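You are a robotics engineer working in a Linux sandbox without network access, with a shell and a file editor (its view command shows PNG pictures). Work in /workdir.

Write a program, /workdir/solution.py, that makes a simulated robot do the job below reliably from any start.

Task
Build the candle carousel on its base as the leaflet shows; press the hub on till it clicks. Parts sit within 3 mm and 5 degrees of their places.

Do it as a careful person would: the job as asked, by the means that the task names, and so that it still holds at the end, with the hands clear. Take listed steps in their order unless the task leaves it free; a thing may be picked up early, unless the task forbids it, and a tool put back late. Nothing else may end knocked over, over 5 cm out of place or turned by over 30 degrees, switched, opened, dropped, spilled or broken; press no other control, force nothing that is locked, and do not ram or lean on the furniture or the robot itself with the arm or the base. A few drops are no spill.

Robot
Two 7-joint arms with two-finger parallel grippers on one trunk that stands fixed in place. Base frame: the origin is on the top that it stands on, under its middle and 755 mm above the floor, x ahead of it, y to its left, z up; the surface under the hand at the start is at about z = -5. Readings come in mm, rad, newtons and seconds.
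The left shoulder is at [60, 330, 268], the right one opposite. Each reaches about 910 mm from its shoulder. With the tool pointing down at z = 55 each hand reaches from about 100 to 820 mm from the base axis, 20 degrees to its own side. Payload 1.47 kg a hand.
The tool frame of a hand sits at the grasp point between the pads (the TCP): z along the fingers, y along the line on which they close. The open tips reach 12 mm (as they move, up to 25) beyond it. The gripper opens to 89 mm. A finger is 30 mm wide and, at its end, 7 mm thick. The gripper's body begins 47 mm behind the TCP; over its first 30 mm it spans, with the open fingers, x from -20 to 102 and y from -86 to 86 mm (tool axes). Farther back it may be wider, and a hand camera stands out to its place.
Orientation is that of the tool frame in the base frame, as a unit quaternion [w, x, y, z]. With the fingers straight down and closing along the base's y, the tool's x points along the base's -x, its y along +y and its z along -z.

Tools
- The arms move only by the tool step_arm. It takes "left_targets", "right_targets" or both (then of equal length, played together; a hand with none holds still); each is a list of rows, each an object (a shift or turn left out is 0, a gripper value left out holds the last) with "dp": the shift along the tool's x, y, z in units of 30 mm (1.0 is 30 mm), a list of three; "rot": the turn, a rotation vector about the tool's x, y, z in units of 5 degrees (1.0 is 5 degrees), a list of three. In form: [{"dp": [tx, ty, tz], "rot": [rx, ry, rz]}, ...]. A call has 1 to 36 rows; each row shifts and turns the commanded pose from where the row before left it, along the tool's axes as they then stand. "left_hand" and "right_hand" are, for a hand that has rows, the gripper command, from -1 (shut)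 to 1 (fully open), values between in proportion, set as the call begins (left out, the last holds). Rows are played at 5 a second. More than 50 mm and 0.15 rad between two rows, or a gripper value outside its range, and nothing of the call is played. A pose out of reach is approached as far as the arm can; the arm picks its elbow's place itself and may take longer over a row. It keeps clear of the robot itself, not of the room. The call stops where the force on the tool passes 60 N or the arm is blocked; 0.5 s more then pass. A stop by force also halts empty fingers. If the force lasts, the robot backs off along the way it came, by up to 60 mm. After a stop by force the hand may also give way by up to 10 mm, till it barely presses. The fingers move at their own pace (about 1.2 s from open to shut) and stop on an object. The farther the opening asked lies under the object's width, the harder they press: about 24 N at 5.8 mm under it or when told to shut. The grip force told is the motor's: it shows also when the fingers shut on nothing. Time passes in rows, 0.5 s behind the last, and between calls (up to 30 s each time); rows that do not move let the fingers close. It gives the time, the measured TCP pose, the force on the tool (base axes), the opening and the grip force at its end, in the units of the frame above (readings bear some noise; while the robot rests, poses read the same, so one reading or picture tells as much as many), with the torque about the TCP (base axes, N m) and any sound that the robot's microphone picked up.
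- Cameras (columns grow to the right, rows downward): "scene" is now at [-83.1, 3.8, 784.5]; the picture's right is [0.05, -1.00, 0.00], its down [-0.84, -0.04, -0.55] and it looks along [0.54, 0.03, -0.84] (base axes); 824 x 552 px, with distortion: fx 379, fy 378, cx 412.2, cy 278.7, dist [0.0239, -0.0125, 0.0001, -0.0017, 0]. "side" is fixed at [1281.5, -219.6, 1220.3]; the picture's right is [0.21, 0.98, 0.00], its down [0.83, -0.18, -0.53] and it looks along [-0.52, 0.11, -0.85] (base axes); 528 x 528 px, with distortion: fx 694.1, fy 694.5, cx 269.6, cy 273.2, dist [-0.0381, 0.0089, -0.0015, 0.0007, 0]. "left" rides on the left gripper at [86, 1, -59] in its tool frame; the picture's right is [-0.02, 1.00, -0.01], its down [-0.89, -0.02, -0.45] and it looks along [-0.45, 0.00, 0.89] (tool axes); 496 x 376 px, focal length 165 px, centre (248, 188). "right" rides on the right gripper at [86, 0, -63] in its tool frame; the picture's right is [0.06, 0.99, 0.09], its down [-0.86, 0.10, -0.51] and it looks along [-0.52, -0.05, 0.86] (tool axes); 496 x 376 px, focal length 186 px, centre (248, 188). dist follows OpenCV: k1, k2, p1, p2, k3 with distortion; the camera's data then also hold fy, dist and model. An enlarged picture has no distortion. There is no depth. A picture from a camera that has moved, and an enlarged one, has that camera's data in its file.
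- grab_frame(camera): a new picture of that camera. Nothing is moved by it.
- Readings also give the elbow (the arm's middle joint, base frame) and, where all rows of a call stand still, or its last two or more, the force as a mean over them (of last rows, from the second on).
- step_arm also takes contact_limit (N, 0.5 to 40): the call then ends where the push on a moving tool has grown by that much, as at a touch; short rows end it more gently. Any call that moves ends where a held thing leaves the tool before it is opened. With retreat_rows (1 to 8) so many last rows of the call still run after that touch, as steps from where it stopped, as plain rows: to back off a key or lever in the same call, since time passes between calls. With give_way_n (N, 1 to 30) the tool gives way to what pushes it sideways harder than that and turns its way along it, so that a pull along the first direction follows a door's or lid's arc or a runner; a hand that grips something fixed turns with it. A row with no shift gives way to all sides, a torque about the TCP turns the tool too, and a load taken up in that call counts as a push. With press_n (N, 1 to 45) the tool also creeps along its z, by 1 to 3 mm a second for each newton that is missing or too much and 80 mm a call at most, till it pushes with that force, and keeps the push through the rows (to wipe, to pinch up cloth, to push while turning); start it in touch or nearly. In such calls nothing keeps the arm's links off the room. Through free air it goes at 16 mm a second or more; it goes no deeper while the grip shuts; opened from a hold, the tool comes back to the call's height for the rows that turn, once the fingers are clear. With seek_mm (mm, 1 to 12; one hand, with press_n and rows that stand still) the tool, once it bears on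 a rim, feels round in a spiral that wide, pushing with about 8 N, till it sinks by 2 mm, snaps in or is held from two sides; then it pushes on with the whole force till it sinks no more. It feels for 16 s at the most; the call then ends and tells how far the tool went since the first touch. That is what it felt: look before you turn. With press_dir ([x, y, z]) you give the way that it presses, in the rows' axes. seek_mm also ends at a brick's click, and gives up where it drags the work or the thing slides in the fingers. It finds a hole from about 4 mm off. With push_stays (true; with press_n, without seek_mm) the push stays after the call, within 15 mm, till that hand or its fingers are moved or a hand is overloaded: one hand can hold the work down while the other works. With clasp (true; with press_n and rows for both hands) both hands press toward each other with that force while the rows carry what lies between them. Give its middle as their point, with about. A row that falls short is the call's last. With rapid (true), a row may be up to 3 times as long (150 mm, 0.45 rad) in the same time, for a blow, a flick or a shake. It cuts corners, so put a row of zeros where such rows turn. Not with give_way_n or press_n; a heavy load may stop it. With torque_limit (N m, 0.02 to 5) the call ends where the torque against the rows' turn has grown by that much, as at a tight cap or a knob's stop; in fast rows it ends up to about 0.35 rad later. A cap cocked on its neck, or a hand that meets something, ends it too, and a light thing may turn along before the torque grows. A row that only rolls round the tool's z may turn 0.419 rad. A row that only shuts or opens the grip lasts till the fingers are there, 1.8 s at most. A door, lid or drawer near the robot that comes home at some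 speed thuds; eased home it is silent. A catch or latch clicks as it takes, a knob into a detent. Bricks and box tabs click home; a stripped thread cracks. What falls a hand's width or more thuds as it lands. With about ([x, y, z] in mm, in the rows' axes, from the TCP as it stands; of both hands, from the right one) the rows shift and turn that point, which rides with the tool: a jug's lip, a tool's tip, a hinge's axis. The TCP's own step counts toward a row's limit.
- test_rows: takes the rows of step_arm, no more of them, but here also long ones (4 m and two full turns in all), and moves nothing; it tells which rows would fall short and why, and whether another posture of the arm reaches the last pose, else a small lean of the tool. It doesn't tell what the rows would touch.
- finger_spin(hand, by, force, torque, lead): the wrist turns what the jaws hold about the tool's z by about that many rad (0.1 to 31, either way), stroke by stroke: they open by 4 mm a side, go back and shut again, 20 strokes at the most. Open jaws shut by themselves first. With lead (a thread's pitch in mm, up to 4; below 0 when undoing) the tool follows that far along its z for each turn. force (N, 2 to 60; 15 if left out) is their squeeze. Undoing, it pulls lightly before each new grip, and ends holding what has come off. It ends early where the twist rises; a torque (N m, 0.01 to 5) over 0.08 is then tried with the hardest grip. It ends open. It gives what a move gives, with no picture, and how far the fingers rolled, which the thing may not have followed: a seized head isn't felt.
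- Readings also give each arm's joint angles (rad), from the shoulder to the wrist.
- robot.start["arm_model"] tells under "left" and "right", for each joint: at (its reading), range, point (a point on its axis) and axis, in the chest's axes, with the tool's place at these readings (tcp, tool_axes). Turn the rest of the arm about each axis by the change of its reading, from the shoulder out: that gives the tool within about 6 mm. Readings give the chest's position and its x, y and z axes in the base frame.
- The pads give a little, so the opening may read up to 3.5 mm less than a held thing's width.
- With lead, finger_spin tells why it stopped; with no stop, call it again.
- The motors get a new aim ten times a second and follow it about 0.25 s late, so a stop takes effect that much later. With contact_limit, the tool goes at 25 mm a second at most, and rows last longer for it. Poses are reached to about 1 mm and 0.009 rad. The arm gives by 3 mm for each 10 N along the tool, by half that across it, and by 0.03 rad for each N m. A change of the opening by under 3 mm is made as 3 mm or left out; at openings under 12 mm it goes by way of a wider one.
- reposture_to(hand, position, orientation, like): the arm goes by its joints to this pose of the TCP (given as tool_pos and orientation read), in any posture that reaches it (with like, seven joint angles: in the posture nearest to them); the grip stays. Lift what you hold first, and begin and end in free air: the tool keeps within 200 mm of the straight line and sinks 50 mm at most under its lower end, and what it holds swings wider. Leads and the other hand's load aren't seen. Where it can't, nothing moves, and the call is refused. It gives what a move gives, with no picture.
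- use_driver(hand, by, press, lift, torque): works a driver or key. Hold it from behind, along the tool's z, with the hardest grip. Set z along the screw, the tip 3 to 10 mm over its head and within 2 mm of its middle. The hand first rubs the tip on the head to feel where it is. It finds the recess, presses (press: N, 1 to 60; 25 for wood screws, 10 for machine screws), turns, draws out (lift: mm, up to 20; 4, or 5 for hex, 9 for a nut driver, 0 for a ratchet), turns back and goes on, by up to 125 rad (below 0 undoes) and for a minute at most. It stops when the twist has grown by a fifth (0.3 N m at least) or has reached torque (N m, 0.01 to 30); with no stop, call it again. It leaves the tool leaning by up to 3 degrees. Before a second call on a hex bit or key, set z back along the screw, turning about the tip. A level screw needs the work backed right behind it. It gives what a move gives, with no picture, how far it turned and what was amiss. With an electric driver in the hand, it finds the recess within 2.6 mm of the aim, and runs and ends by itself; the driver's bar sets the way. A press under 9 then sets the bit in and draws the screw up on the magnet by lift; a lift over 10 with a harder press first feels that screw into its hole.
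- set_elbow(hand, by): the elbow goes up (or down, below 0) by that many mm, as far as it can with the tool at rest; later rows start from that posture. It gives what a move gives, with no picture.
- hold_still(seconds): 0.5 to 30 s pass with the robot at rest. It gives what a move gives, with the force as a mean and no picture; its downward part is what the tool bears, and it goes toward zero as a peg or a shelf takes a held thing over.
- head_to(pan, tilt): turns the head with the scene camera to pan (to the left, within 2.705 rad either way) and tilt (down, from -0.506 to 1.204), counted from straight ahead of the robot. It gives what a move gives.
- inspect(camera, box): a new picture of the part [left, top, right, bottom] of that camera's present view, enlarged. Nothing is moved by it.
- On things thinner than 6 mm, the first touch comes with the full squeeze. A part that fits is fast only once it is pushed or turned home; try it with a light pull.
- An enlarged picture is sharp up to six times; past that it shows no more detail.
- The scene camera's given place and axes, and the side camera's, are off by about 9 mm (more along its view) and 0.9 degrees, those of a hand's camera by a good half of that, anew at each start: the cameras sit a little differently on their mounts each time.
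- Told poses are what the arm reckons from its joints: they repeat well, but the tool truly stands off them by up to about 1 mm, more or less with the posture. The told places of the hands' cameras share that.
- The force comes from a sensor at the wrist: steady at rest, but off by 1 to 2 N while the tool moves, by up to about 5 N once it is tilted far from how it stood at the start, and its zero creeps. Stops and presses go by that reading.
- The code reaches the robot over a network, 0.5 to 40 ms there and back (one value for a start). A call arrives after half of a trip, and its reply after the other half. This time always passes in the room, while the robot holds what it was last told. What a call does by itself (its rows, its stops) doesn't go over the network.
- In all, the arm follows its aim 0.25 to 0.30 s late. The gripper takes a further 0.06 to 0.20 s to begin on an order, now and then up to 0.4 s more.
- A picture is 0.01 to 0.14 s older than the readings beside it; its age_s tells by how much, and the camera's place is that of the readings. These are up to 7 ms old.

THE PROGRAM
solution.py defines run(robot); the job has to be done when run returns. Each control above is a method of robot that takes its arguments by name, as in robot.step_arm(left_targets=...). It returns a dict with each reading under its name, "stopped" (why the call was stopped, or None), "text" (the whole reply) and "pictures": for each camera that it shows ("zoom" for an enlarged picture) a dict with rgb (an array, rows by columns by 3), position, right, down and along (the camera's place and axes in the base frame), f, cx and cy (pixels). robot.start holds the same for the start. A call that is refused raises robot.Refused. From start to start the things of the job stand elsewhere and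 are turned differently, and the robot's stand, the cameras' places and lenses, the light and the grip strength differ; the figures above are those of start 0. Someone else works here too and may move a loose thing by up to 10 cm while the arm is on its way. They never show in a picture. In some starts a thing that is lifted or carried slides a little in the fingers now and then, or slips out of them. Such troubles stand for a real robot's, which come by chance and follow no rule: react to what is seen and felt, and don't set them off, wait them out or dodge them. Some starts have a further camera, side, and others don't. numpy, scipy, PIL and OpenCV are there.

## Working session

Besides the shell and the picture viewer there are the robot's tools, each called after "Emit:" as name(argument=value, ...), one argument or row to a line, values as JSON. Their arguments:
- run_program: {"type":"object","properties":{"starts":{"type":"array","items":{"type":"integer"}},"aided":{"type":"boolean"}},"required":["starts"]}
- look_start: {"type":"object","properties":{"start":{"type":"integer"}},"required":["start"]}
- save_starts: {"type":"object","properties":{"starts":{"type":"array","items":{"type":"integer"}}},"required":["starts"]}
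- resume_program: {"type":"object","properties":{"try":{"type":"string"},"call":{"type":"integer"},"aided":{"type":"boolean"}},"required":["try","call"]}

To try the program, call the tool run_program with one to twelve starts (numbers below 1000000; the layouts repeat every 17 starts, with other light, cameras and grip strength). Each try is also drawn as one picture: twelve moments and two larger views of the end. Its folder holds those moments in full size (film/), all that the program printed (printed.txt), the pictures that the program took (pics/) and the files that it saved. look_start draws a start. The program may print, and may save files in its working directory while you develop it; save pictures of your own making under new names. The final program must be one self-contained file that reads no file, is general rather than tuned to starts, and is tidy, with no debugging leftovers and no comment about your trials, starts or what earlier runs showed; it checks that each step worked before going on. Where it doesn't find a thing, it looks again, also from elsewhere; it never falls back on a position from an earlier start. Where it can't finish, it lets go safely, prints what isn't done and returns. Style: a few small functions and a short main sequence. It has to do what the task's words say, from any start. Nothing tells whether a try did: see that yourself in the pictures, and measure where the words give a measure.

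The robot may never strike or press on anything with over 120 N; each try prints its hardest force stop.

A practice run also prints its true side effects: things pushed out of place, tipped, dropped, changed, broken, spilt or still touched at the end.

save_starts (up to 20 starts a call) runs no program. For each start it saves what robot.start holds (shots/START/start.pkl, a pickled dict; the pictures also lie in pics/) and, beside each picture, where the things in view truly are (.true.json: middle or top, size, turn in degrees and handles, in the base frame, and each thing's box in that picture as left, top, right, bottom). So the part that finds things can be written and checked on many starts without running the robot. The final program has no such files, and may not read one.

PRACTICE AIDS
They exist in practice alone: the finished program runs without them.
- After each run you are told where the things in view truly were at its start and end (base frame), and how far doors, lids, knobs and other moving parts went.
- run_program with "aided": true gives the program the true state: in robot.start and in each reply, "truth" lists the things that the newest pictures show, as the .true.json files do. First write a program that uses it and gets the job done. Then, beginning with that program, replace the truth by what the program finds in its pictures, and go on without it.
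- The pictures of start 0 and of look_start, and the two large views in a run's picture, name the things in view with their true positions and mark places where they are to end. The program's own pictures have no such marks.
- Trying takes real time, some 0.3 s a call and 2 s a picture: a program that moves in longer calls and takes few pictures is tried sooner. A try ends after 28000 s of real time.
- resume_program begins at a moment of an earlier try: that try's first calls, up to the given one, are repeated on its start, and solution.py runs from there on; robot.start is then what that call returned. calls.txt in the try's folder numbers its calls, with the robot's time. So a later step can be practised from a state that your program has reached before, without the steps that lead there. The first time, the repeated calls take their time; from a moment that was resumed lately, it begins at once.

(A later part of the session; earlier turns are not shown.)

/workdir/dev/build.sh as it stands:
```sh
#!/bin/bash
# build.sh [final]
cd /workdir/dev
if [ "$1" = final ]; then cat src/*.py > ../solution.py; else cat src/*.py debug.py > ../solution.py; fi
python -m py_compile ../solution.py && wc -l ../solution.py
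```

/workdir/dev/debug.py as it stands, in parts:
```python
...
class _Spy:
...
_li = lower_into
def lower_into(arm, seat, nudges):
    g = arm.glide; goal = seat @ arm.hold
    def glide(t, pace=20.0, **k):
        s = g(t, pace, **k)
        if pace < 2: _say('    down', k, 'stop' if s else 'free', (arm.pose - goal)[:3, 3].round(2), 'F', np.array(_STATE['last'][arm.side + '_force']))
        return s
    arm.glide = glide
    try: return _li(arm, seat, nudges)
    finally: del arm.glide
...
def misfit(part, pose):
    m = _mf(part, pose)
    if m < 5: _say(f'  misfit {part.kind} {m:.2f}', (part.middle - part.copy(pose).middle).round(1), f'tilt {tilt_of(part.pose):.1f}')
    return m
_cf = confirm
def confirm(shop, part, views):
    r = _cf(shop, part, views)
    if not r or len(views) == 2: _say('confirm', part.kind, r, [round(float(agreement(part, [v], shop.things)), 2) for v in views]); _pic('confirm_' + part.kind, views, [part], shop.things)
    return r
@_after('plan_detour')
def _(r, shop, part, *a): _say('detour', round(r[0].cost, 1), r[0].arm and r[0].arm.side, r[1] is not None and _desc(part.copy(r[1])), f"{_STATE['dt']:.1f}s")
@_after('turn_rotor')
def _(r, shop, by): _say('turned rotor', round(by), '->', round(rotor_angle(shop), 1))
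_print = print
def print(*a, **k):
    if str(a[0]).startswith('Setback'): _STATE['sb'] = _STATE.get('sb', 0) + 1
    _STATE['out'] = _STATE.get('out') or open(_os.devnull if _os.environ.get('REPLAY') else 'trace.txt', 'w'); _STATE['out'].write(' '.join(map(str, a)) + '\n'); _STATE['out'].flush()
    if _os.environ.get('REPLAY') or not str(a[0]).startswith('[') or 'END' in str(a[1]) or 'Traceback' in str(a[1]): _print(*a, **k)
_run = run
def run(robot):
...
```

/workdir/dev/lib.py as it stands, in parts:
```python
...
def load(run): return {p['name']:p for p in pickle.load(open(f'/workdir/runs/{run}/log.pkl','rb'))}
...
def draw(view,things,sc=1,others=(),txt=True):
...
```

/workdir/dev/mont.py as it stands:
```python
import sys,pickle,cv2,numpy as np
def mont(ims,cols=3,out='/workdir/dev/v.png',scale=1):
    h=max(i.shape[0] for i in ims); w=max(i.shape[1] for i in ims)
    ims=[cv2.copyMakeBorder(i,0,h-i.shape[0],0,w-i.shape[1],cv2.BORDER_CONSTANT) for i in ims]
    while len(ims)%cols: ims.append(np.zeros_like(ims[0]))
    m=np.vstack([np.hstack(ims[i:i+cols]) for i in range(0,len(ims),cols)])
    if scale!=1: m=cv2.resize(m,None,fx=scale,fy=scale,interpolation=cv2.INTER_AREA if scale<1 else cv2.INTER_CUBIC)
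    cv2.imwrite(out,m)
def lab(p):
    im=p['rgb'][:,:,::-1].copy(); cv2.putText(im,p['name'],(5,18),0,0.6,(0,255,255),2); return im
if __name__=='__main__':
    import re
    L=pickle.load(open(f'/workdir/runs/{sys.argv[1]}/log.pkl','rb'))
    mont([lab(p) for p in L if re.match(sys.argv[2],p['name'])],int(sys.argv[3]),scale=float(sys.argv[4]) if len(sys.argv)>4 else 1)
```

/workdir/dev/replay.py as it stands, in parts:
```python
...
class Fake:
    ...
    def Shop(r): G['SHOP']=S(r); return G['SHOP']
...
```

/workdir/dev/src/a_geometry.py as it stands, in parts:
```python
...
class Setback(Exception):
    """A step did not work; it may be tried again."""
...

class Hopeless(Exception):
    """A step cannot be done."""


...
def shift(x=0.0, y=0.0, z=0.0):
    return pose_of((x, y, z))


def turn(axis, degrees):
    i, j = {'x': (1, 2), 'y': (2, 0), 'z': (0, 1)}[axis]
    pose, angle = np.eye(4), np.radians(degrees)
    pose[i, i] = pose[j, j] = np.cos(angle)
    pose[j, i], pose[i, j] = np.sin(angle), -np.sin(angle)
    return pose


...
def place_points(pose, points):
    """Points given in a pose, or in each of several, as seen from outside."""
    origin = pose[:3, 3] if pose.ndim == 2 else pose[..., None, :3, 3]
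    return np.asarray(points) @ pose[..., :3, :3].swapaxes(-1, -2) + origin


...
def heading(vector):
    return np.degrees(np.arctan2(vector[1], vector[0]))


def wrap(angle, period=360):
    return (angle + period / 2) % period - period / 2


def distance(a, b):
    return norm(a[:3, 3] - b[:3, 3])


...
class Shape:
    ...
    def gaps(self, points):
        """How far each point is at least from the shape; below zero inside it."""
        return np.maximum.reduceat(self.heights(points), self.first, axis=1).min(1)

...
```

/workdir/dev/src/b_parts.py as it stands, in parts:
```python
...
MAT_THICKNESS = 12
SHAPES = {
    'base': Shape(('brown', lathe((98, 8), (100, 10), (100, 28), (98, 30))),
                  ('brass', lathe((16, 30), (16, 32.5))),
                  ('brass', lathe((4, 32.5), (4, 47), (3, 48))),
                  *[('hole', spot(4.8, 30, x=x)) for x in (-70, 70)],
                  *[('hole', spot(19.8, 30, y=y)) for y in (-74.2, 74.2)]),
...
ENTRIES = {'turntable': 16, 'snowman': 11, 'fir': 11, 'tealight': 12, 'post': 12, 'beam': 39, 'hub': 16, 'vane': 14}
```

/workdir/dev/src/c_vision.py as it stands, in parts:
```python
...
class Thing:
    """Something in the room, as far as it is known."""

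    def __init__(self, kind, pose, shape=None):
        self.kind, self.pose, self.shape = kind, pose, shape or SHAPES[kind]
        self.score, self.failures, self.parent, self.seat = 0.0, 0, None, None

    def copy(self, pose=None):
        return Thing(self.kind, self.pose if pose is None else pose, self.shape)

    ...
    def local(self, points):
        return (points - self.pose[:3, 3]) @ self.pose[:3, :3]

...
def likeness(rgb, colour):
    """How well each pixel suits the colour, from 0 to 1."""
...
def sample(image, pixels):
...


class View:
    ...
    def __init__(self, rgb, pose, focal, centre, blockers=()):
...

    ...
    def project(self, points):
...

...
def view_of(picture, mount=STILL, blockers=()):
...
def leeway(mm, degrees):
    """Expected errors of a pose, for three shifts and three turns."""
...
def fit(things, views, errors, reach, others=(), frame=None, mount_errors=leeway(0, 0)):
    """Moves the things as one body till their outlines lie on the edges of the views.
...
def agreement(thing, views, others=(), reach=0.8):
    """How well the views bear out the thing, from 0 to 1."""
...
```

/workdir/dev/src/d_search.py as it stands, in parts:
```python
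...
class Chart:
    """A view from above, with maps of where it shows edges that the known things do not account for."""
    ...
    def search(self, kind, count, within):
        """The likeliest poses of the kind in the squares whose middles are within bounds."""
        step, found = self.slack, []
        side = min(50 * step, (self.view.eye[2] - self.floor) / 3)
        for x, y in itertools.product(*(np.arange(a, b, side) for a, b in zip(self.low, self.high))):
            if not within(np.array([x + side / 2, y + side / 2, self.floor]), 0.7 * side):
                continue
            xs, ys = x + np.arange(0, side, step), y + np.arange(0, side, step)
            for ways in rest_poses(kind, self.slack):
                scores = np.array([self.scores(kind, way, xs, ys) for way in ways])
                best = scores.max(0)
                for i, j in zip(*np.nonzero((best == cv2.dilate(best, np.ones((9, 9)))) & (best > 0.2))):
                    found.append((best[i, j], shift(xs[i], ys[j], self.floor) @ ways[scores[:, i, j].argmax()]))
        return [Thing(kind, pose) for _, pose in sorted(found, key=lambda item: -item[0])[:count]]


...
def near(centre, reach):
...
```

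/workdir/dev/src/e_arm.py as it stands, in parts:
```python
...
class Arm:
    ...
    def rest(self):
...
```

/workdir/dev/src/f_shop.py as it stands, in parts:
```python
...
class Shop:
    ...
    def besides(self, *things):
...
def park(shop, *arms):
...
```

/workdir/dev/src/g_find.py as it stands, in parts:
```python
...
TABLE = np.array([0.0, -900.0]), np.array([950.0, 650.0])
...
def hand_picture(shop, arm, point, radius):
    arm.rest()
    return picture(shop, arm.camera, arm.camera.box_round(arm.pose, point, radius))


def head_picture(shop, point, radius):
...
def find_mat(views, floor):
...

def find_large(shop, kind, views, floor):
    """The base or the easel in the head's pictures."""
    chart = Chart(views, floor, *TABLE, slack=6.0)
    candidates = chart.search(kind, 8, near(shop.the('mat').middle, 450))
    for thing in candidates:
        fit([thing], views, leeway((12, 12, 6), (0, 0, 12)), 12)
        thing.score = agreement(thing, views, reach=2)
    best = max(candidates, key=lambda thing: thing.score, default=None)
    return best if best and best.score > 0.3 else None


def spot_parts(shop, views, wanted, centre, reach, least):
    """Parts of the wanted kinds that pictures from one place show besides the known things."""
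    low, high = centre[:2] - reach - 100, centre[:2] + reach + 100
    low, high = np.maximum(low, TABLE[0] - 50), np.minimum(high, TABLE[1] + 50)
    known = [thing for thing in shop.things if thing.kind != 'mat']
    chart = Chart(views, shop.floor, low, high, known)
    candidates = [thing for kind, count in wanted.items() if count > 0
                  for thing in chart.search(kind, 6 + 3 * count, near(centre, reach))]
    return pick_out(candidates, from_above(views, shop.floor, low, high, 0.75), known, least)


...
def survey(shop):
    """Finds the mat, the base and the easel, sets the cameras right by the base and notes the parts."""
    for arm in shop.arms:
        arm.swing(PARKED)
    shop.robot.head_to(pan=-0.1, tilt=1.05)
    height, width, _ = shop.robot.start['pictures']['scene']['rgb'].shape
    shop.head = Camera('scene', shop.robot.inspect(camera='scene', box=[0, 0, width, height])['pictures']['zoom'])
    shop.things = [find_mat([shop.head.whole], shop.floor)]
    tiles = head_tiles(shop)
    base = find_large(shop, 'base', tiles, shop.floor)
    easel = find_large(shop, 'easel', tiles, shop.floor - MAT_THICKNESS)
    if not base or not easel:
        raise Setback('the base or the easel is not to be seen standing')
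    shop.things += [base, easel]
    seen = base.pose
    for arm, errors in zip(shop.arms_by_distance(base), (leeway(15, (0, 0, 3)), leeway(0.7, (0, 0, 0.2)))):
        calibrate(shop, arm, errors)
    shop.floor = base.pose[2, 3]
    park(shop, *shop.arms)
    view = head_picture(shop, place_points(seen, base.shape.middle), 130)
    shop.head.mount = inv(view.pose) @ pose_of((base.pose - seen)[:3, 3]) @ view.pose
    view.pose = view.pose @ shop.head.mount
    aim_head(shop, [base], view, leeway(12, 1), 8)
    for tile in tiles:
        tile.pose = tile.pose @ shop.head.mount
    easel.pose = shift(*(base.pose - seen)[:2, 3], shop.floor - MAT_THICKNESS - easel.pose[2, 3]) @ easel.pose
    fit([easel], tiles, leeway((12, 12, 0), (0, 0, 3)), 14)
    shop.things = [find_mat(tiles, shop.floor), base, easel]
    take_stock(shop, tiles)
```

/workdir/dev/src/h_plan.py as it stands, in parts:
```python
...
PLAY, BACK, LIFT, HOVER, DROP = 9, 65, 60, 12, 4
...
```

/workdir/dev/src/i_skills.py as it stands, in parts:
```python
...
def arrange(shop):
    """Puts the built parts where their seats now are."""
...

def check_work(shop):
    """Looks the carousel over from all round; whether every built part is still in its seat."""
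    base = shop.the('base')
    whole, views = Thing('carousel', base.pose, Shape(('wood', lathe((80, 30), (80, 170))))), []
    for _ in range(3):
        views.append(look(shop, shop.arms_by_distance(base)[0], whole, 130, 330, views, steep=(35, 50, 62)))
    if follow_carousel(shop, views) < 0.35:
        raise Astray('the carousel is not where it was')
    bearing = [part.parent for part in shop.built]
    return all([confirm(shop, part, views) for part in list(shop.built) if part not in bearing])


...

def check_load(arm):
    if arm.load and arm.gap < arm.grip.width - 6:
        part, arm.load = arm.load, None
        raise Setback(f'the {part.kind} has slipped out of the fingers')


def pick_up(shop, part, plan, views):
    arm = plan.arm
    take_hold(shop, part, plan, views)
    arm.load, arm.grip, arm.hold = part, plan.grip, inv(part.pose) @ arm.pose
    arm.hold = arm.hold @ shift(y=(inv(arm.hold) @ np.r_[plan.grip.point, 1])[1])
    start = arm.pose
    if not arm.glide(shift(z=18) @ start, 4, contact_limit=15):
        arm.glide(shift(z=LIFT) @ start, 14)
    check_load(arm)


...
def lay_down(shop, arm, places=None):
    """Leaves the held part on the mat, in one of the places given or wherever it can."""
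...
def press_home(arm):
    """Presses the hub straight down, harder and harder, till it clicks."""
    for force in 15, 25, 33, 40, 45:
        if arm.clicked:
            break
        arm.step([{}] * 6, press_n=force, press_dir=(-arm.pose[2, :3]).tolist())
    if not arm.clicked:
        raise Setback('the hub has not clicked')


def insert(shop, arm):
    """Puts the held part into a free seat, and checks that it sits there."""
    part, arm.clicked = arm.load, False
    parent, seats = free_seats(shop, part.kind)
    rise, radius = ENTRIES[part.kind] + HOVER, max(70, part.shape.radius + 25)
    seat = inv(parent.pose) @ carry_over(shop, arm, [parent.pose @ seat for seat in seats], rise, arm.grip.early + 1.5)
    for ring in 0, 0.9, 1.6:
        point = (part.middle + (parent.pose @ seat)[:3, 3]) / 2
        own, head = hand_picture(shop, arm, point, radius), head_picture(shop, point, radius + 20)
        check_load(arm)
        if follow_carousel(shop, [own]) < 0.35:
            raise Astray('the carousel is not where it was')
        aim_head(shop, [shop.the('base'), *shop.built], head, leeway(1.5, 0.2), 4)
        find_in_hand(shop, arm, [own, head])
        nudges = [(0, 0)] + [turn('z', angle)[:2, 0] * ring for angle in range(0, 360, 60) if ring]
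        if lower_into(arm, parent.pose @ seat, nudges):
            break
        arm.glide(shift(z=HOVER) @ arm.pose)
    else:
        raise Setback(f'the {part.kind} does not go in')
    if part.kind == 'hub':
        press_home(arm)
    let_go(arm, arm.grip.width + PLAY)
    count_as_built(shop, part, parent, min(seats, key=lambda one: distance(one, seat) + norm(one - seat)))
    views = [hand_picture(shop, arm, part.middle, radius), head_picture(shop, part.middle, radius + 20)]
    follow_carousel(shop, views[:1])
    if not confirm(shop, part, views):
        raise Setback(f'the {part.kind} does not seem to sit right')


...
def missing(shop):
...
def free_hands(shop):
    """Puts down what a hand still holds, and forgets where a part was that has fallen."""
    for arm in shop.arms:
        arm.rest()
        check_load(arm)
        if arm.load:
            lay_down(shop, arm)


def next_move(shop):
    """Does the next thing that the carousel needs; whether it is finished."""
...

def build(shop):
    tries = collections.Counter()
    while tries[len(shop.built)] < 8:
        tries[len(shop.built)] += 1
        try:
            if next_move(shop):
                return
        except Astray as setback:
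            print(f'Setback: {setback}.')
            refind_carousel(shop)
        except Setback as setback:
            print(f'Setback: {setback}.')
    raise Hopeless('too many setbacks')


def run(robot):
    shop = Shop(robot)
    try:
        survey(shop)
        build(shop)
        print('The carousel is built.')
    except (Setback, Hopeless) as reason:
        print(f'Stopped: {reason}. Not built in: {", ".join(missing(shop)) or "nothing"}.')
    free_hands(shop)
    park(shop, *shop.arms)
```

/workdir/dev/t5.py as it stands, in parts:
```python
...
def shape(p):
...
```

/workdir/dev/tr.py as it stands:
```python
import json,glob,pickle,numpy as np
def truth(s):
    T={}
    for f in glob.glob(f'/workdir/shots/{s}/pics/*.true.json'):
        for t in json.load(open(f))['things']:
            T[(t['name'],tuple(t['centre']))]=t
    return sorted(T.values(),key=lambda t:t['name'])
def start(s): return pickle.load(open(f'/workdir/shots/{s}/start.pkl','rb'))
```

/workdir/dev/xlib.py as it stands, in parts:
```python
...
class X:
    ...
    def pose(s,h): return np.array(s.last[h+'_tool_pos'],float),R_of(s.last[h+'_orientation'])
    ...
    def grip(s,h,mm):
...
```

```bash
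cd /workdir/dev; python - <<'E'
import re
p='src/g_find.py'; s=open(p).read()
s=s.replace('''def find_large(shop, kind, views, floor):
    """The base or the easel in the head's pictures."""
    chart = Chart(views, floor, *TABLE, slack=6.0)
    candidates = chart.search(kind, 8, near(shop.the('mat').middle, 450))
    for thing in candidates:
        fit([thing], views, leeway((12, 12, 6), (0, 0, 12)), 12)
        thing.score = agreement(thing, views, reach=2)
    best = max(candidates, key=lambda thing: thing.score, default=None)
    return best if best and best.score > 0.3 else None
''','''def filling(thing, view):
    """How much of what lies within the outline of a thing has its main colour."""
    skin = place_points(thing.pose, thing.shape.skin)
    pixels = view.project(thing.middle + np.multiply.outer((0.4, 0.6, 0.8), skin - thing.middle))
    return likeness(sample(view.rgb, pixels), thing.shape.colours[0]).mean()


def find_large(shop, kind, views, floor):
    """The base or the easel in the head's pictures."""
    chart = Chart(views, floor, *TABLE, slack=6.0)
    candidates = chart.search(kind, 40, near(shop.the('mat').middle, 450))
    candidates = sorted(candidates, key=lambda thing: -thing.score * filling(thing, chart.view))[:6]
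    for thing in candidates:
        fit([thing], views, leeway((12, 12, 6), (0, 0, 12)), 12)
        thing.score = agreement(thing, views, reach=2) * filling(thing, chart.view)
    best = max(candidates, key=lambda thing: thing.score, default=None)
    return best if best and best.score > 0.25 else None
''')
s=s.replace("find_large(shop, 'easel', tiles, shop.floor - MAT_THICKNESS)","find_large(shop, 'easel', [shop.head.whole, *tiles], shop.floor - MAT_THICKNESS)")
open(p,'w').write(s)
p='src/d_search.py'; s=open(p).read()
s=s.replace("""        return [Thing(kind, pose) for _, pose in sorted(found, key=lambda item: -item[0])[:count]]""","""        return [Thing(kind, pose, score=score) for score, pose in sorted(found, key=lambda item: -item[0])[:count]]""")
open(p,'w').write(s)
p='src/c_vision.py'; s=open(p).read()
s=s.replace("""    def __init__(self, kind, pose, shape=None):
        self.kind, self.pose, self.shape = kind, pose, shape or SHAPES[kind]
        self.score, self.failures, self.parent, self.seat = 0.0, 0, None, None""","""    def __init__(self, kind, pose, shape=None, score=0.0):
        self.kind, self.pose, self.shape, self.score = kind, pose, shape or SHAPES[kind], score
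        self.failures, self.parent, self.seat = 0, None, None""")
open(p,'w').write(s)
E
cat > t8.py <<'E'
from lib import *
B=pickle.load(open('big.pkl','rb'))
class S:
    def the(s,k): return s.mat
for s in range(12):
    L=load(f'014_start{s}'); V=[view_of(p) for n,p in L.items()]
    sh=S(); sh.mat=find_mat(V[:1],7.); t=time.time()
    e=find_large(sh,'easel',V,-5.); b=find_large(sh,'base',V[1:],7.); e1=find_large(sh,'easel',V[:1],-5.)
    f=lambda x,p: (round(x.score,2),round(filling(x,V[0]),2),(x.pose-p)[:3,3].round(),round(wrap(heading(x.pose[:,0])-heading(p[:,0]),180 if x.kind=='base' else 360))) if x else None
    print(s,f(e,B[s][2][1]),f(e1,B[s][2][1]),f(b,B[s][1][1]),round(time.time()-t,1))
E
python t8.py | sed 's/np.float..//g'
```

```text
0 ((0.59), (0.92), array([-16.,  -7.,  14.]), -1) ((0.63), (0.93), array([-16.,  -7.,  14.]), -1) ((0.83), (1.0), array([-74., -12.,  13.]), 1) 3.1
1 ((0.41), (0.55), array([-2., -3., 12.]), -1) ((0.46), (0.55), array([-2., -3., 11.]), -1) ((0.81), (1.0), array([-26.,   6.,   3.]), -1) 2.8
2 ((0.44), (0.79), array([-7.,  7.,  3.]), 0) ((0.53), (0.78), array([-8.,  7.,  5.]), 0) ((0.81), (1.0), array([-57., -23.,  -8.]), 90) 2.9
3 ((0.37), (0.96), array([  7., -10.,   1.]), 0) ((0.47), (0.97), array([-3.,  1., 10.]), 0) ((0.83), (1.0), array([-25.,  -6.,   3.]), 2) 2.8
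4 ((0.38), (0.93), array([ -7., -13.,  -0.]), 0) ((0.38), (0.9), array([ -8., -13.,  -2.]), 0) ((0.78), (1.0), array([-24., -60.,  -5.]), -12) 2.7
5 ((0.28), (0.85), array([ 214., -189.,   -1.]), 0) ((0.31), (0.85), array([ 215., -192.,   -2.]), 0) ((0.77), (1.0), array([-30., -35., -34.]), -2) 3.0
6 ((0.31), (0.45), array([ 11.,   9., -15.]), 1) ((0.31), (0.47), array([ 8., 10., -9.]), 1) ((0.82), (1.0), array([  1., -35., -20.]), -11) 3.0
7 ((0.39), (0.66), array([  2.,  21., -14.]), 0) ((0.46), (0.64), array([-1., 21., -8.]), 1) ((0.74), (1.0), array([ 39.,  14., -26.]), -1) 3.0
8 ((0.45), (0.96), array([-0., -1.,  1.]), -1) ((0.54), (0.96), array([-1.,  0.,  5.]), 0) ((0.71), (1.0), array([ 36.,  20., -19.]), -10) 2.7
9 ((0.61), (0.94), array([-8.,  6., 11.]), -1) ((0.72), (0.96), array([-13.,   8.,  17.]), 0) ((0.83), (1.0), array([-62.,  -7.,  13.]), 88) 3.0
10 ((0.51), (0.84), array([ 8., -9., -5.]), 0) ((0.54), (0.82), array([  7., -10.,  -4.]), 0) ((0.83), (1.0), array([-39.,  23.,  -6.]), -76) 2.9
11 ((0.5), (0.87), array([11., -0.,  9.]), 0) ((0.49), (0.88), array([10., -0.,  9.]), 0) ((0.79), (1.0), array([-19., -13.,  16.]), -8) 2.7
```

```bash
cd /workdir/dev; cat > t8b.py <<'E'
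from lib import *
B=pickle.load(open('big.pkl','rb'))
class S:
    def the(s,k): return s.mat
ims=[]
for s in (5,6,1,4):
    L=load(f'014_start{s}'); V=[view_of(p) for n,p in L.items()]
    sh=S(); sh.mat=find_mat(V[:1],7.); t=time.time()
    e=find_large(sh,'easel',V,-5.)
    im=draw(V[0],[e,Thing('easel',B[s][2][1])],1); ims.append(im)
    print(s,likeness(V[0].rgb,'card').mean())
mont(ims,2)
E
python t8b.py; cat mont.py | head -20
```

```text
5 0.7550006
6 0.674051
1 0.60416853
4 0.7933234
import sys,pickle,cv2,numpy as np
def mont(ims,cols=3,out='/workdir/dev/v.png',scale=1):
    h=max(i.shape[0] for i in ims); w=max(i.shape[1] for i in ims)
    ims=[cv2.copyMakeBorder(i,0,h-i.shape[0],0,w-i.shape[1],cv2.BORDER_CONSTANT) for i in ims]
    while len(ims)%cols: ims.append(np.zeros_like(ims[0]))
    m=np.vstack([np.hstack(ims[i:i+cols]) for i in range(0,len(ims),cols)])
    if scale!=1: m=cv2.resize(m,None,fx=scale,fy=scale,interpolation=cv2.INTER_AREA if scale<1 else cv2.INTER_CUBIC)
    cv2.imwrite(out,m)
def lab(p):
    im=p['rgb'][:,:,::-1].copy(); cv2.putText(im,p['name'],(5,18),0,0.6,(0,255,255),2); return im
if __name__=='__main__':
    import re
    L=pickle.load(open(f'/workdir/runs/{sys.argv[1]}/log.pkl','rb'))
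    mont([lab(p) for p in L if re.match(sys.argv[2],p['name'])],int(sys.argv[3]),scale=float(sys.argv[4]) if len(sys.argv)>4 else 1)
```

View /workdir/dev/v.png

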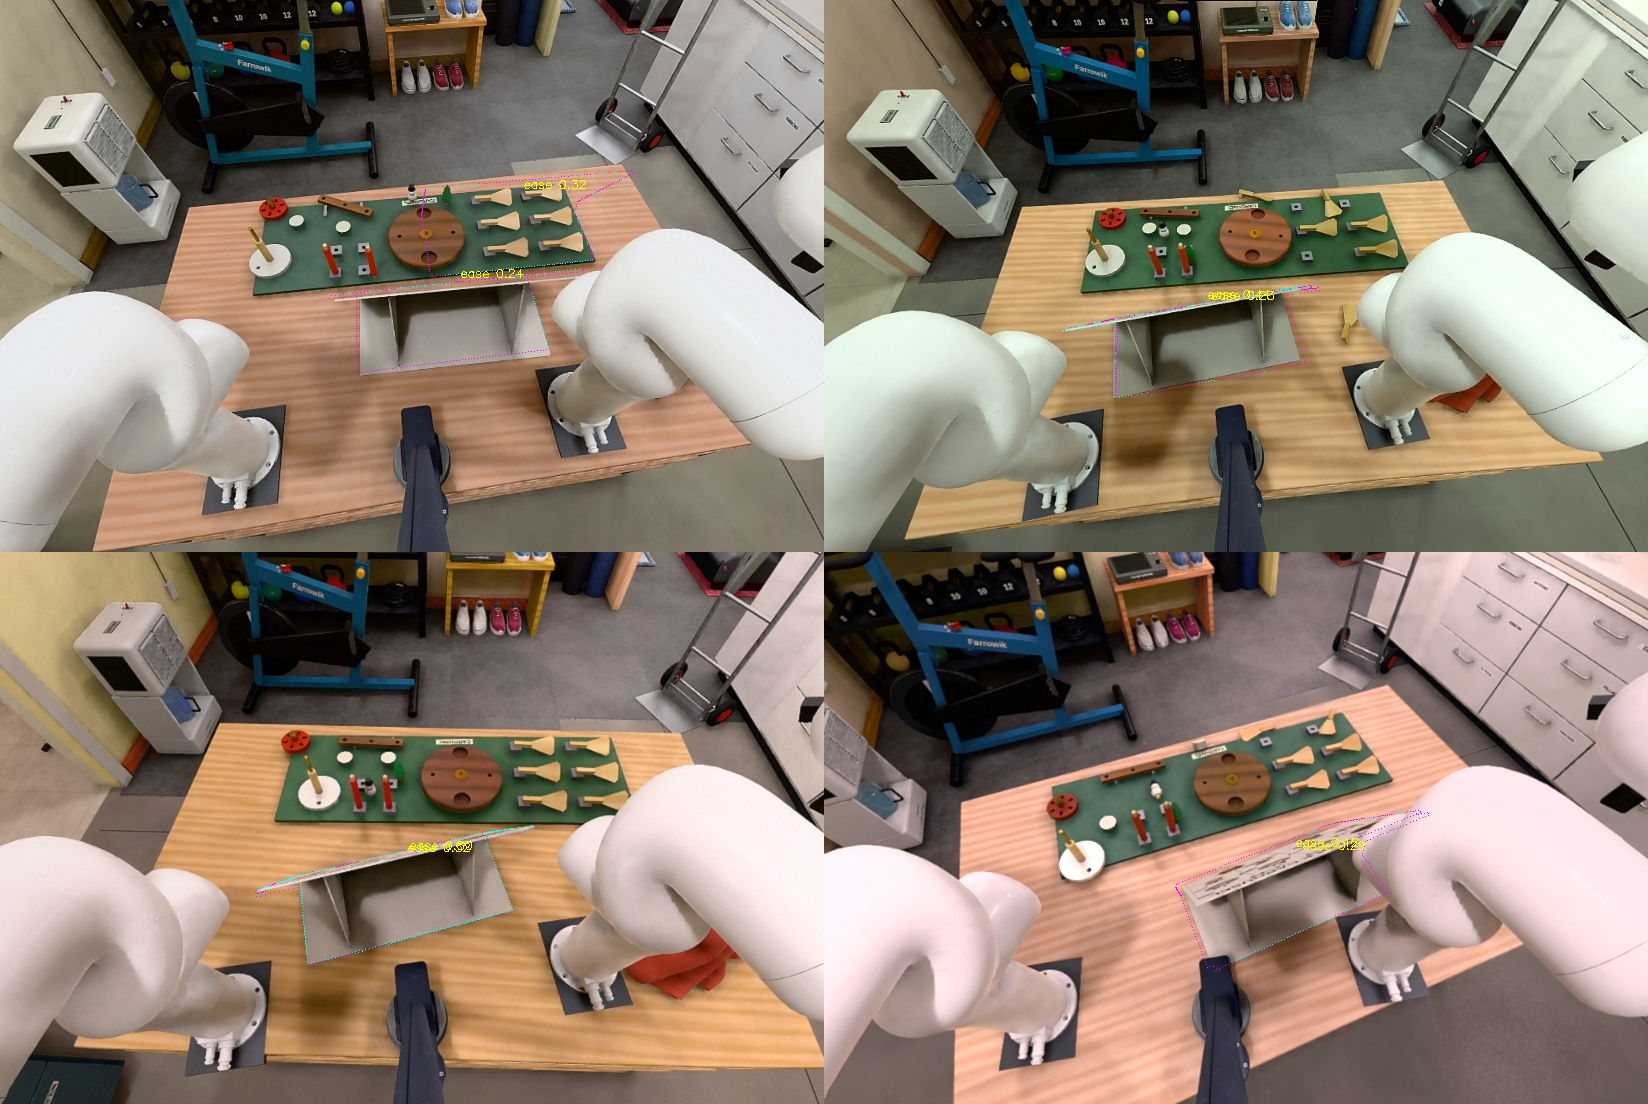

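```bash
cd /workdir/dev; python - <<'E'
p='src/g_find.py'; s=open(p).read()
a=s.index('def filling('); b=s.index('def spot_parts(')
s=s[:a]+'''def find_large(shop, kind, views, floor):
    """The base on the mat or the easel beside it, in the head's pictures."""
    mat, chart = shop.the('mat'), Chart(views, floor, *TABLE, slack=6.0)
    candidates = [thing for thing in chart.search(kind, 60, near(mat.middle, 450))
                  if (mat.shape.gaps(mat.local(thing.pose[None, :3, 3]))[0] > 50) == (kind == 'easel')][:8]
    for thing in candidates:
        fit([thing], views, leeway((12, 12, 6), (0, 0, 12)), 12)
        thing.score = agreement(thing, views, reach=2)
    best = max(candidates, key=lambda thing: thing.score, default=None)
    return best if best and best.score > 0.3 else None


'''+s[b:]
open(p,'w').write(s)
p='src/d_search.py'; s=open(p).read()
s=s.replace("Thing(kind, pose, score=score) for score, pose in","Thing(kind, pose) for _, pose in")
open(p,'w').write(s)
p='src/c_vision.py'; s=open(p).read()
s=s.replace("""    def __init__(self, kind, pose, shape=None, score=0.0):
        self.kind, self.pose, self.shape, self.score = kind, pose, shape or SHAPES[kind], score
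        self.failures, self.parent, self.seat = 0, None, None""","""    def __init__(self, kind, pose, shape=None):
        self.kind, self.pose, self.shape = kind, pose, shape or SHAPES[kind]
        self.score, self.failures, self.parent, self.seat = 0.0, 0, None, None""")
open(p,'w').write(s)
E
cat > t8.py <<'E'
from lib import *
B=pickle.load(open('big.pkl','rb'))
class S:
    def the(s,k): return s.mat
for s in range(12):
    L=load(f'014_start{s}'); V=[view_of(p) for n,p in L.items()]
    sh=S(); sh.mat=find_mat(V[:1],7.); t=time.time()
    mat=sh.mat;chart=Chart(V,-5.,*TABLE,slack=6.)
    c=[x for x in chart.search('easel',60,near(mat.middle,450)) if mat.shape.gaps(mat.local(x.pose[None,:3,3]))[0]>50][:8]
    for x in c: fit([x],V,leeway((12,12,6),(0,0,12)),12); x.score=agreement(x,V,reach=2)
    print(s,[(round(x.score,2),round(distance(x.pose,B[s][2][1]))) for x in c])
E
python t8.py | sed 's/np.float..//g'
```

```text
0 [((0.64), 22), ((0.24), 91), ((0.44), 109), ((0.17), 73), ((0.38), 143), ((0.35), 108), ((0.21), 173), ((0.17), 79)]
1 [((0.77), 12), ((0.37), 116), ((0.33), 156), ((0.37), 117), ((0.37), 119), ((0.77), 12), ((0.44), 70), ((0.35), 125)]
2 [((0.56), 10), ((0.33), 95), ((0.29), 132), ((0.1), 37), ((0.28), 169), ((0.16), 83), ((0.17), 118), ((0.12), 175)]
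3 [((0.4), 12), ((0.14), 159), ((0.2), 64), ((0.21), 110), ((0.3), 137), ((0.21), 162), ((0.23), 173), ((0.12), 118)]
4 [((0.42), 15), ((0.32), 55), ((0.34), 84), ((0.3), 118), ((0.14), 145), ((0.23), 207), ((0.24), 248), ((0.25), 179)]
5 [((0.53), 22), ((0.53), 22), ((0.53), 22), ((0.53), 22), ((0.33), 87), ((0.34), 83), ((0.34), 83), ((0.35), 84)]
6 [((0.66), 21), ((0.47), 63), ((0.66), 21), ((0.41), 93), ((0.37), 68), ((0.27), 130), ((0.37), 97), ((0.32), 213)]
7 [((0.62), 25), ((0.42), 25), ((0.34), 47), ((0.22), 155), ((0.18), 58), ((0.24), 98), ((0.2), 125), ((0.2), 29)]
8 [((0.48), 1), ((0.26), 60), ((0.29), 74), ((0.15), 152), ((0.11), 100), ((0.15), 223), ((0.11), 103), ((0.17), 151)]
9 [((0.64), 15), ((0.37), 85), ((0.17), 85), ((0.44), 131), ((0.18), 60), ((0.16), 171), ((0.19), 92), ((0.15), 234)]
10 [((0.57), 13), ((0.38), 56), ((0.38), 84), ((0.35), 328), ((0.16), 130), ((0.3), 196), ((0.3), 308), ((0.36), 284)]
11 [((0.58), 14), ((0.43), 72), ((0.28), 91), ((0.11), 96), ((0.36), 127), ((0.21), 162), ((0.12), 90), ((0.12), 78)]
```

```bash
cd /workdir/dev; cat > ed.py <<'E'
"""tiny edit helper: sub(file, old, new), between(file, start, end, new)"""
import glob
def path(k): return glob.glob(f'/workdir/dev/src/{k}_*.py')[0] if len(k)==1 else '/workdir/dev/'+k
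def sub(k,old,new,n=1):
    p=path(k); s=open(p).read(); assert s.count(old)>=1,('missing',old); assert n==0 or s.count(old)==n,(s.count(old),old); open(p,'w').write(s.replace(old,new))
def between(k,a,b,new):
    p=path(k); s=open(p).read(); i=s.index(a); j=s.index(b,i+1) if b else len(s); open(p,'w').write(s[:i]+new+s[j:])
E
python - <<'E'
from ed import *
sub('a','''class Hopeless(''','''class Fallen(Setback):
    """A part has left the fingers."""


class Hopeless(''')
between('i','def confirm(','def check_work(','''def confirm(shop, part, views):
    """Whether the views show a built part in its seat; if not, it counts as loose again."""
    seen = part.copy()
    fit([seen], views, leeway(2, (3, 3, 5)), 4, shop.besides(part))
    if agreement(seen, views, shop.besides(part)) < 0.35 or misfit(seen, part.pose) > 1:
        shop.built.remove(part)
        part.pose = seen.pose
    elif part.kind in ('turntable', 'hub'):
        part.seat = part.seat @ turn('z', heading((inv(part.pose) @ seen.pose)[:, 0]))
    arrange(shop)
    return part in shop.built


''')
between('i','def check_load(','def pick_up(','''def check_load(shop, arm):
    if arm.load and arm.gap < arm.grip.width - 6:
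        part, arm.load = arm.load, None
        shop.things.remove(part)
        arm.glide(arm.pose @ shift(z=-30), contact_limit=8)
        raise Fallen(f'the {part.kind} has slipped out of the fingers')


''')
sub('i','check_load(arm)','check_load(shop, arm)',0)
sub('i','def lower_into(arm,','def lower_into(shop, arm,')
sub('i','if lower_into(arm,','if lower_into(shop, arm,')
sub('i','''    if not arm.clicked:
        raise Setback('the hub''','''    if not arm.clicked:
        arm.glide(shift(z=ENTRIES['hub'] + HOVER) @ arm.pose, 4)
        raise Setback('the hub''')
sub('i','"""Puts down what a hand still holds, and forgets where a part was that has fallen."""','"""Puts down what a hand still holds."""')
sub('i','''        arm.rest()
        check_load(shop, arm)
        if arm.load:
            lay_down(shop, arm)''','''        if arm.load:
            lay_down(shop, arm)''')
between('i','def build(',None,'''def build(shop):
    tries, remedy = collections.Counter(), None
    while tries[len(shop.built)] < 8:
        tries[len(shop.built)] += 1
        try:
            if remedy:
                remedy(shop)
                remedy = None
            if next_move(shop):
                return
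        except Setback as setback:
            print(f'Setback: {setback}.')
            remedy = {Astray: refind_carousel, Fallen: check_work}.get(type(setback))
    raise Hopeless('too many setbacks')


def withdraw(shop):
    """Leaves the hands empty and clear of the work."""
    for step in free_hands, free_hands, lambda _: park(shop, *shop.arms):
        try:
            step(shop)
        except Setback as setback:
            print(f'Setback: {setback}.')


def run(robot):
    shop = Shop(robot)
    try:
        survey(shop)
        build(shop)
        print('The carousel is built.')
    except (Setback, Hopeless) as reason:
        print(f'Stopped: {reason}. Not built in: {", ".join(missing(shop)) or "nothing"}.')
    withdraw(shop)
''')
sub('debug.py','def lower_into(arm, seat, nudges):','def lower_into(shop, arm, seat, nudges):')
sub('debug.py','_li(arm, seat, nudges)','_li(shop, arm, seat, nudges)')
E
./build.sh; (while true; do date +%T; ps -eo pcpu,rss,args --sort=-pcpu | grep "python3.13 -u" | grep -v grep | awk '{printf "%s/%d ", $1,$2/1024}'; echo; sleep 60; done > /tmp/mon2.txt 2>&1 &) ; pkill -f mon.txt; true
```

```text
1807 ../solution.py
```

Emit:
run_program(
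  starts=[1,5,3,9],
)

```text
start 1: the program ran to its end; ended at 991 s after 685 calls; force stops 0; side effects: none; picture: runs/018_start1/film.png
truly, at the start (base frame, mm): carousel base middle [513.0, -173.0, 36.0], turned 81.0 degrees; carousel turntable middle [522.0, 174.0, 80.0], turned -180.0 degrees; carousel fir middle [542.0, -24.0, 48.0], turned 101.0 degrees; carousel snowman middle [502.0, 51.0, 43.0], turned -129.0 degrees; tealight middle [602.0, -1.0, 22.0], turned 107.0 degrees; carousel post middle [451.0, 10.0, 77.0], turned -43.0 degrees; tealight middle [618.0, 109.0, 22.0], turned -147.0 degrees; carousel post middle [461.0, 79.0, 77.0], turned 82.0 degrees; carousel beam middle [668.0, 40.0, 25.0], turned -101.0 degrees; carousel vane middle [595.0, -383.0, 29.0], turned -98.0 degrees; carousel vane middle [506.0, -370.0, 29.0], turned -98.0 degrees; carousel vane middle [417.0, -356.0, 29.0], turned -98.0 degrees; carousel vane middle [574.0, -526.0, 29.0], turned -98.0 degrees; carousel vane middle [485.0, -513.0, 29.0], turned -98.0 degrees; carousel vane middle [396.0, -500.0, 29.0], turned -98.0 degrees; vane hub middle [702.0, 238.0, 37.0], turned 161.0 degrees
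truly, at the end (base frame, mm): carousel base middle [513.0, -173.0, 36.0], turned 81.0 degrees; carousel turntable middle [513.0, -173.0, 112.0], turned 79.0 degrees; carousel fir middle [507.0, -206.0, 81.0], turned 46.0 degrees; carousel snowman middle [519.0, -139.0, 76.0], turned -31.0 degrees; tealight middle [586.0, -184.0, 40.0], turned 117.0 degrees; carousel post middle [523.0, -104.0, 92.0], turned 155.0 degrees; tealight middle [439.0, -163.0, 40.0], turned 69.0 degrees; carousel post middle [502.0, -242.0, 92.0], turned 149.0 degrees; carousel beam middle [513.0, -173.0, 148.0], turned -98.0 degrees; carousel vane middle [526.0, -102.0, 181.0], turned 80.0 degrees; carousel vane middle [500.0, -244.0, 181.0], turned -100.0 degrees; carousel vane middle [458.0, -126.0, 181.0], turned 140.0 degrees; carousel vane middle [581.0, -149.0, 181.0], turned 20.0 degrees; carousel vane middle [568.0, -220.0, 181.0], turned -40.0 degrees; carousel vane middle [445.0, -197.0, 181.0], turned -160.0 degrees; vane hub middle [513.0, -173.0, 189.0], turned -160.0 degrees
Setback: the fir does not go in.
The carousel is built.
[685] END setbacks 1 real 1248s cpu 140s sim 990.6

start 5: the program ran to its end; ended at 944 s after 633 calls; force stops 0; side effects: none; picture: runs/018_start5/film.png
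truly, at the start (base frame, mm): carousel base middle [516.0, -74.0, 32.0], turned -92.0 degrees; carousel turntable middle [501.0, 325.0, 76.0], turned 129.0 degrees; carousel fir middle [643.0, -148.0, 44.0], turned -161.0 degrees; carousel snowman middle [664.0, -53.0, 39.0], turned 133.0 degrees; tealight middle [579.0, 141.0, 18.0], turned 160.0 degrees; carousel post middle [423.0, 68.0, 70.0], turned -126.0 degrees; tealight middle [616.0, 264.0, 18.0], turned 81.0 degrees; carousel post middle [438.0, 161.0, 73.0], turned -83.0 degrees; carousel beam middle [662.0, 136.0, 18.0], turned 59.0 degrees; carousel vane middle [630.0, -279.0, 25.0], turned -91.0 degrees; carousel vane middle [540.0, -277.0, 25.0], turned -91.0 degrees; carousel vane middle [450.0, -276.0, 25.0], turned -91.0 degrees; carousel vane middle [627.0, -424.0, 25.0], turned -91.0 degrees; carousel vane middle [537.0, -422.0, 25.0], turned -91.0 degrees; carousel vane middle [447.0, -421.0, 25.0], turned -91.0 degrees; vane hub middle [677.0, 333.0, 33.0], turned -73.0 degrees
truly, at the end (base frame, mm): carousel base middle [516.0, -74.0, 32.0], turned -92.0 degrees; carousel turntable middle [516.0, -74.0, 108.0], turned 89.0 degrees; carousel fir middle [516.0, -109.0, 77.0], turned 1.0 degrees; carousel snowman middle [517.0, -40.0, 72.0], turned 74.0 degrees; tealight middle [442.0, -71.0, 36.0], turned -13.0 degrees; carousel post middle [513.0, -145.0, 88.0], turned -151.0 degrees; tealight middle [590.0, -78.0, 36.0], turned -157.0 degrees; carousel post middle [519.0, -5.0, 88.0], turned -69.0 degrees; carousel beam middle [516.0, -74.0, 144.0], turned -92.0 degrees; carousel vane middle [577.0, -114.0, 177.0], turned -33.0 degrees; carousel vane middle [456.0, -36.0, 177.0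], turned 147.0 degrees; carousel vane middle [513.0, -146.0, 177.0], turned -93.0 degrees; carousel vane middle [520.0, -2.0, 177.0], turned 87.0 degrees; carousel vane middle [452.0, -107.0, 177.0], turned -153.0 degrees; carousel vane middle [580.0, -41.0, 177.0], turned 27.0 degrees; vane hub middle [516.0, -74.0, 185.0], turned 147.0 degrees
Setback: no grip suits the post as it lies.
Stopped: no loose snowman is to be seen. Not built in: snowman.
[633] END setbacks 1 real 1139s cpu 139s sim 944.4

start 3: the program ran to its end; ended at 241 s after 141 calls; force stops 0; side effects: none; picture: runs/018_start3/film.png
truly, at the start (base frame, mm): carousel base middle [463.0, -73.0, 27.0], turned 131.0 degrees; carousel turntable middle [205.0, 141.0, 71.0], turned -133.0 degrees; carousel fir middle [338.0, 44.0, 44.0], turned -160.0 degrees; carousel snowman middle [367.0, 95.0, 15.0], turned 83.0 degrees; tealight middle [367.0, 127.0, 14.0], turned 177.0 degrees; carousel post middle [276.0, -28.0, 65.0], turned 109.0 degrees; tealight middle [331.0, 169.0, 14.0], turned -50.0 degrees; carousel post middle [231.0, 77.0, 65.0], turned 32.0 degrees; carousel beam middle [431.0, 184.0, 16.0], turned -59.0 degrees; carousel vane middle [673.0, -154.0, 20.0], turned -50.0 degrees; carousel vane middle [604.0, -211.0, 20.0], turned -50.0 degrees; carousel vane middle [535.0, -269.0, 20.0], turned -50.0 degrees; carousel vane middle [766.0, -265.0, 20.0], turned -50.0 degrees; carousel vane middle [697.0, -323.0, 20.0], turned -50.0 degrees; carousel vane middle [628.0, -380.0, 20.0], turned -50.0 degrees; vane hub middle [309.0, 338.0, 28.0], turned 119.0 degrees
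truly, at the end (base frame, mm): carousel base middle [463.0, -73.0, 27.0], turned 131.0 degrees; carousel turntable middle [463.0, -73.0, 103.0], turned -57.0 degrees; carousel fir middle [338.0, 44.0, 44.0], turned -160.0 degrees; carousel snowman middle [367.0, 95.0, 15.0], turned 83.0 degrees; tealight middle [367.0, 127.0, 14.0], turned 177.0 degrees; carousel post middle [217.0, -61.0, -1.0], turned -89.0 degrees; tealight middle [331.0, 169.0, 14.0], turned -50.0 degrees; carousel post middle [263.0, 16.0, 11.0], turned -26.0 degrees; carousel beam middle [431.0, 184.0, 16.0], turned -59.0 degrees; carousel vane middle [673.0, -154.0, 20.0], turned -50.0 degrees; carousel vane middle [604.0, -212.0, 20.0], turned -50.0 degrees; carousel vane middle [535.0, -269.0, 20.0], turned -50.0 degrees; carousel vane middle [766.0, -265.0, 20.0], turned -50.0 degrees; carousel vane middle [697.0, -323.0, 20.0], turned -50.0 degrees; carousel vane middle [628.0, -380.0, 20.0], turned -50.0 degrees; vane hub middle [309.0, 338.0, 28.0], turned 119.0 degrees
Setback: no grip suits the snowman as it lies.
Setback: no grip suits the snowman as it lies.
Setback: no grip suits the snowman as it lies.
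Setback: no grip suits the snowman as it lies.
Setback: no grip suits the snowman as it lies.
Setback: no grip suits the snowman as it lies.
Setback: no grip suits the snowman as it lies.
Setback: no grip suits the snowman as it lies.
Stopped: too many setbacks. Not built in: snowman, fir, tealight, tealight, post, post, beam, hub, vane, vane, vane, vane, vane, vane.
[141] END setbacks 8 real 310s cpu 79s sim 240.6

start 9: the program ran to its end; ended at 525 s after 362 calls; force stops 1, the hardest at 106 N; side effects: car light0 broken; car light1 broken; picture: runs/018_start9/film.png
truly, at the start (base frame, mm): carousel base middle [381.0, -40.0, 32.0], turned 47.0 degrees; carousel turntable middle [84.0, 128.0, 76.0], turned 156.0 degrees; carousel fir middle [589.0, 3.0, 45.0], turned 2.0 degrees; carousel snowman middle [440.0, 152.0, 40.0], turned 172.0 degrees; tealight middle [493.0, 77.0, 19.0], turned 39.0 degrees; carousel post middle [244.0, -14.0, 70.0], turned -24.0 degrees; tealight middle [250.0, 179.0, 19.0], turned -36.0 degrees; carousel post middle [177.0, 52.0, 74.0], turned 161.0 degrees; carousel beam middle [315.0, 208.0, 21.0], turned -31.0 degrees; carousel vane middle [637.0, -87.0, 25.0], turned -41.0 degrees; carousel vane middle [578.0, -155.0, 25.0], turned -41.0 degrees; carousel vane middle [518.0, -222.0, 25.0], turned -41.0 degrees; carousel vane middle [746.0, -183.0, 25.0], turned -41.0 degrees; carousel vane middle [687.0, -251.0, 25.0], turned -41.0 degrees; carousel vane middle [627.0, -318.0, 25.0], turned -41.0 degrees; vane hub middle [245.0, 319.0, 33.0], turned 32.0 degrees
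truly, at the end (base frame, mm): carousel base middle [381.0, -40.0, 32.0], turned 47.0 degrees; carousel turntable middle [381.0, -40.0, 108.0], turned -132.0 degrees; carousel fir middle [404.0, -15.0, 78.0], turned 163.0 degrees; carousel snowman middle [359.0, -65.0, 73.0], turned 62.0 degrees; tealight middle [493.0, 76.0, 19.0], turned 39.0 degrees; carousel post middle [244.0, -14.0, 70.0], turned -24.0 degrees; tealight middle [250.0, 179.0, 19.0], turned -36.0 degrees; carousel post middle [177.0, 52.0, 74.0], turned 161.0 degrees; carousel beam middle [315.0, 208.0, 21.0], turned -31.0 degrees; carousel vane middle [637.0, -87.0, 25.0], turned -41.0 degrees; carousel vane middle [578.0, -155.0, 25.0], turned -41.0 degrees; carousel vane middle [518.0, -222.0, 25.0], turned -41.0 degrees; carousel vane middle [746.0, -183.0, 25.0], turned -41.0 degrees; carousel vane middle [687.0, -251.0, 25.0], turned -41.0 degrees; carousel vane middle [627.0, -318.0, 25.0], turned -41.0 degrees; vane hub middle [245.0, 319.0, 33.0], turned 32.0 degrees
Setback: the fingers did not get the tealight.
Setback: the fingers did not get the tealight.
Setback: no grip suits the tealight as it lies.
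Stopped: no loose tealight is to be seen. Not built in: tealight, tealight, post, post, beam, hub, vane, vane, vane, vane, vane, vane.
[359] END setbacks 3 real 639s cpu 92s sim 525.0
```

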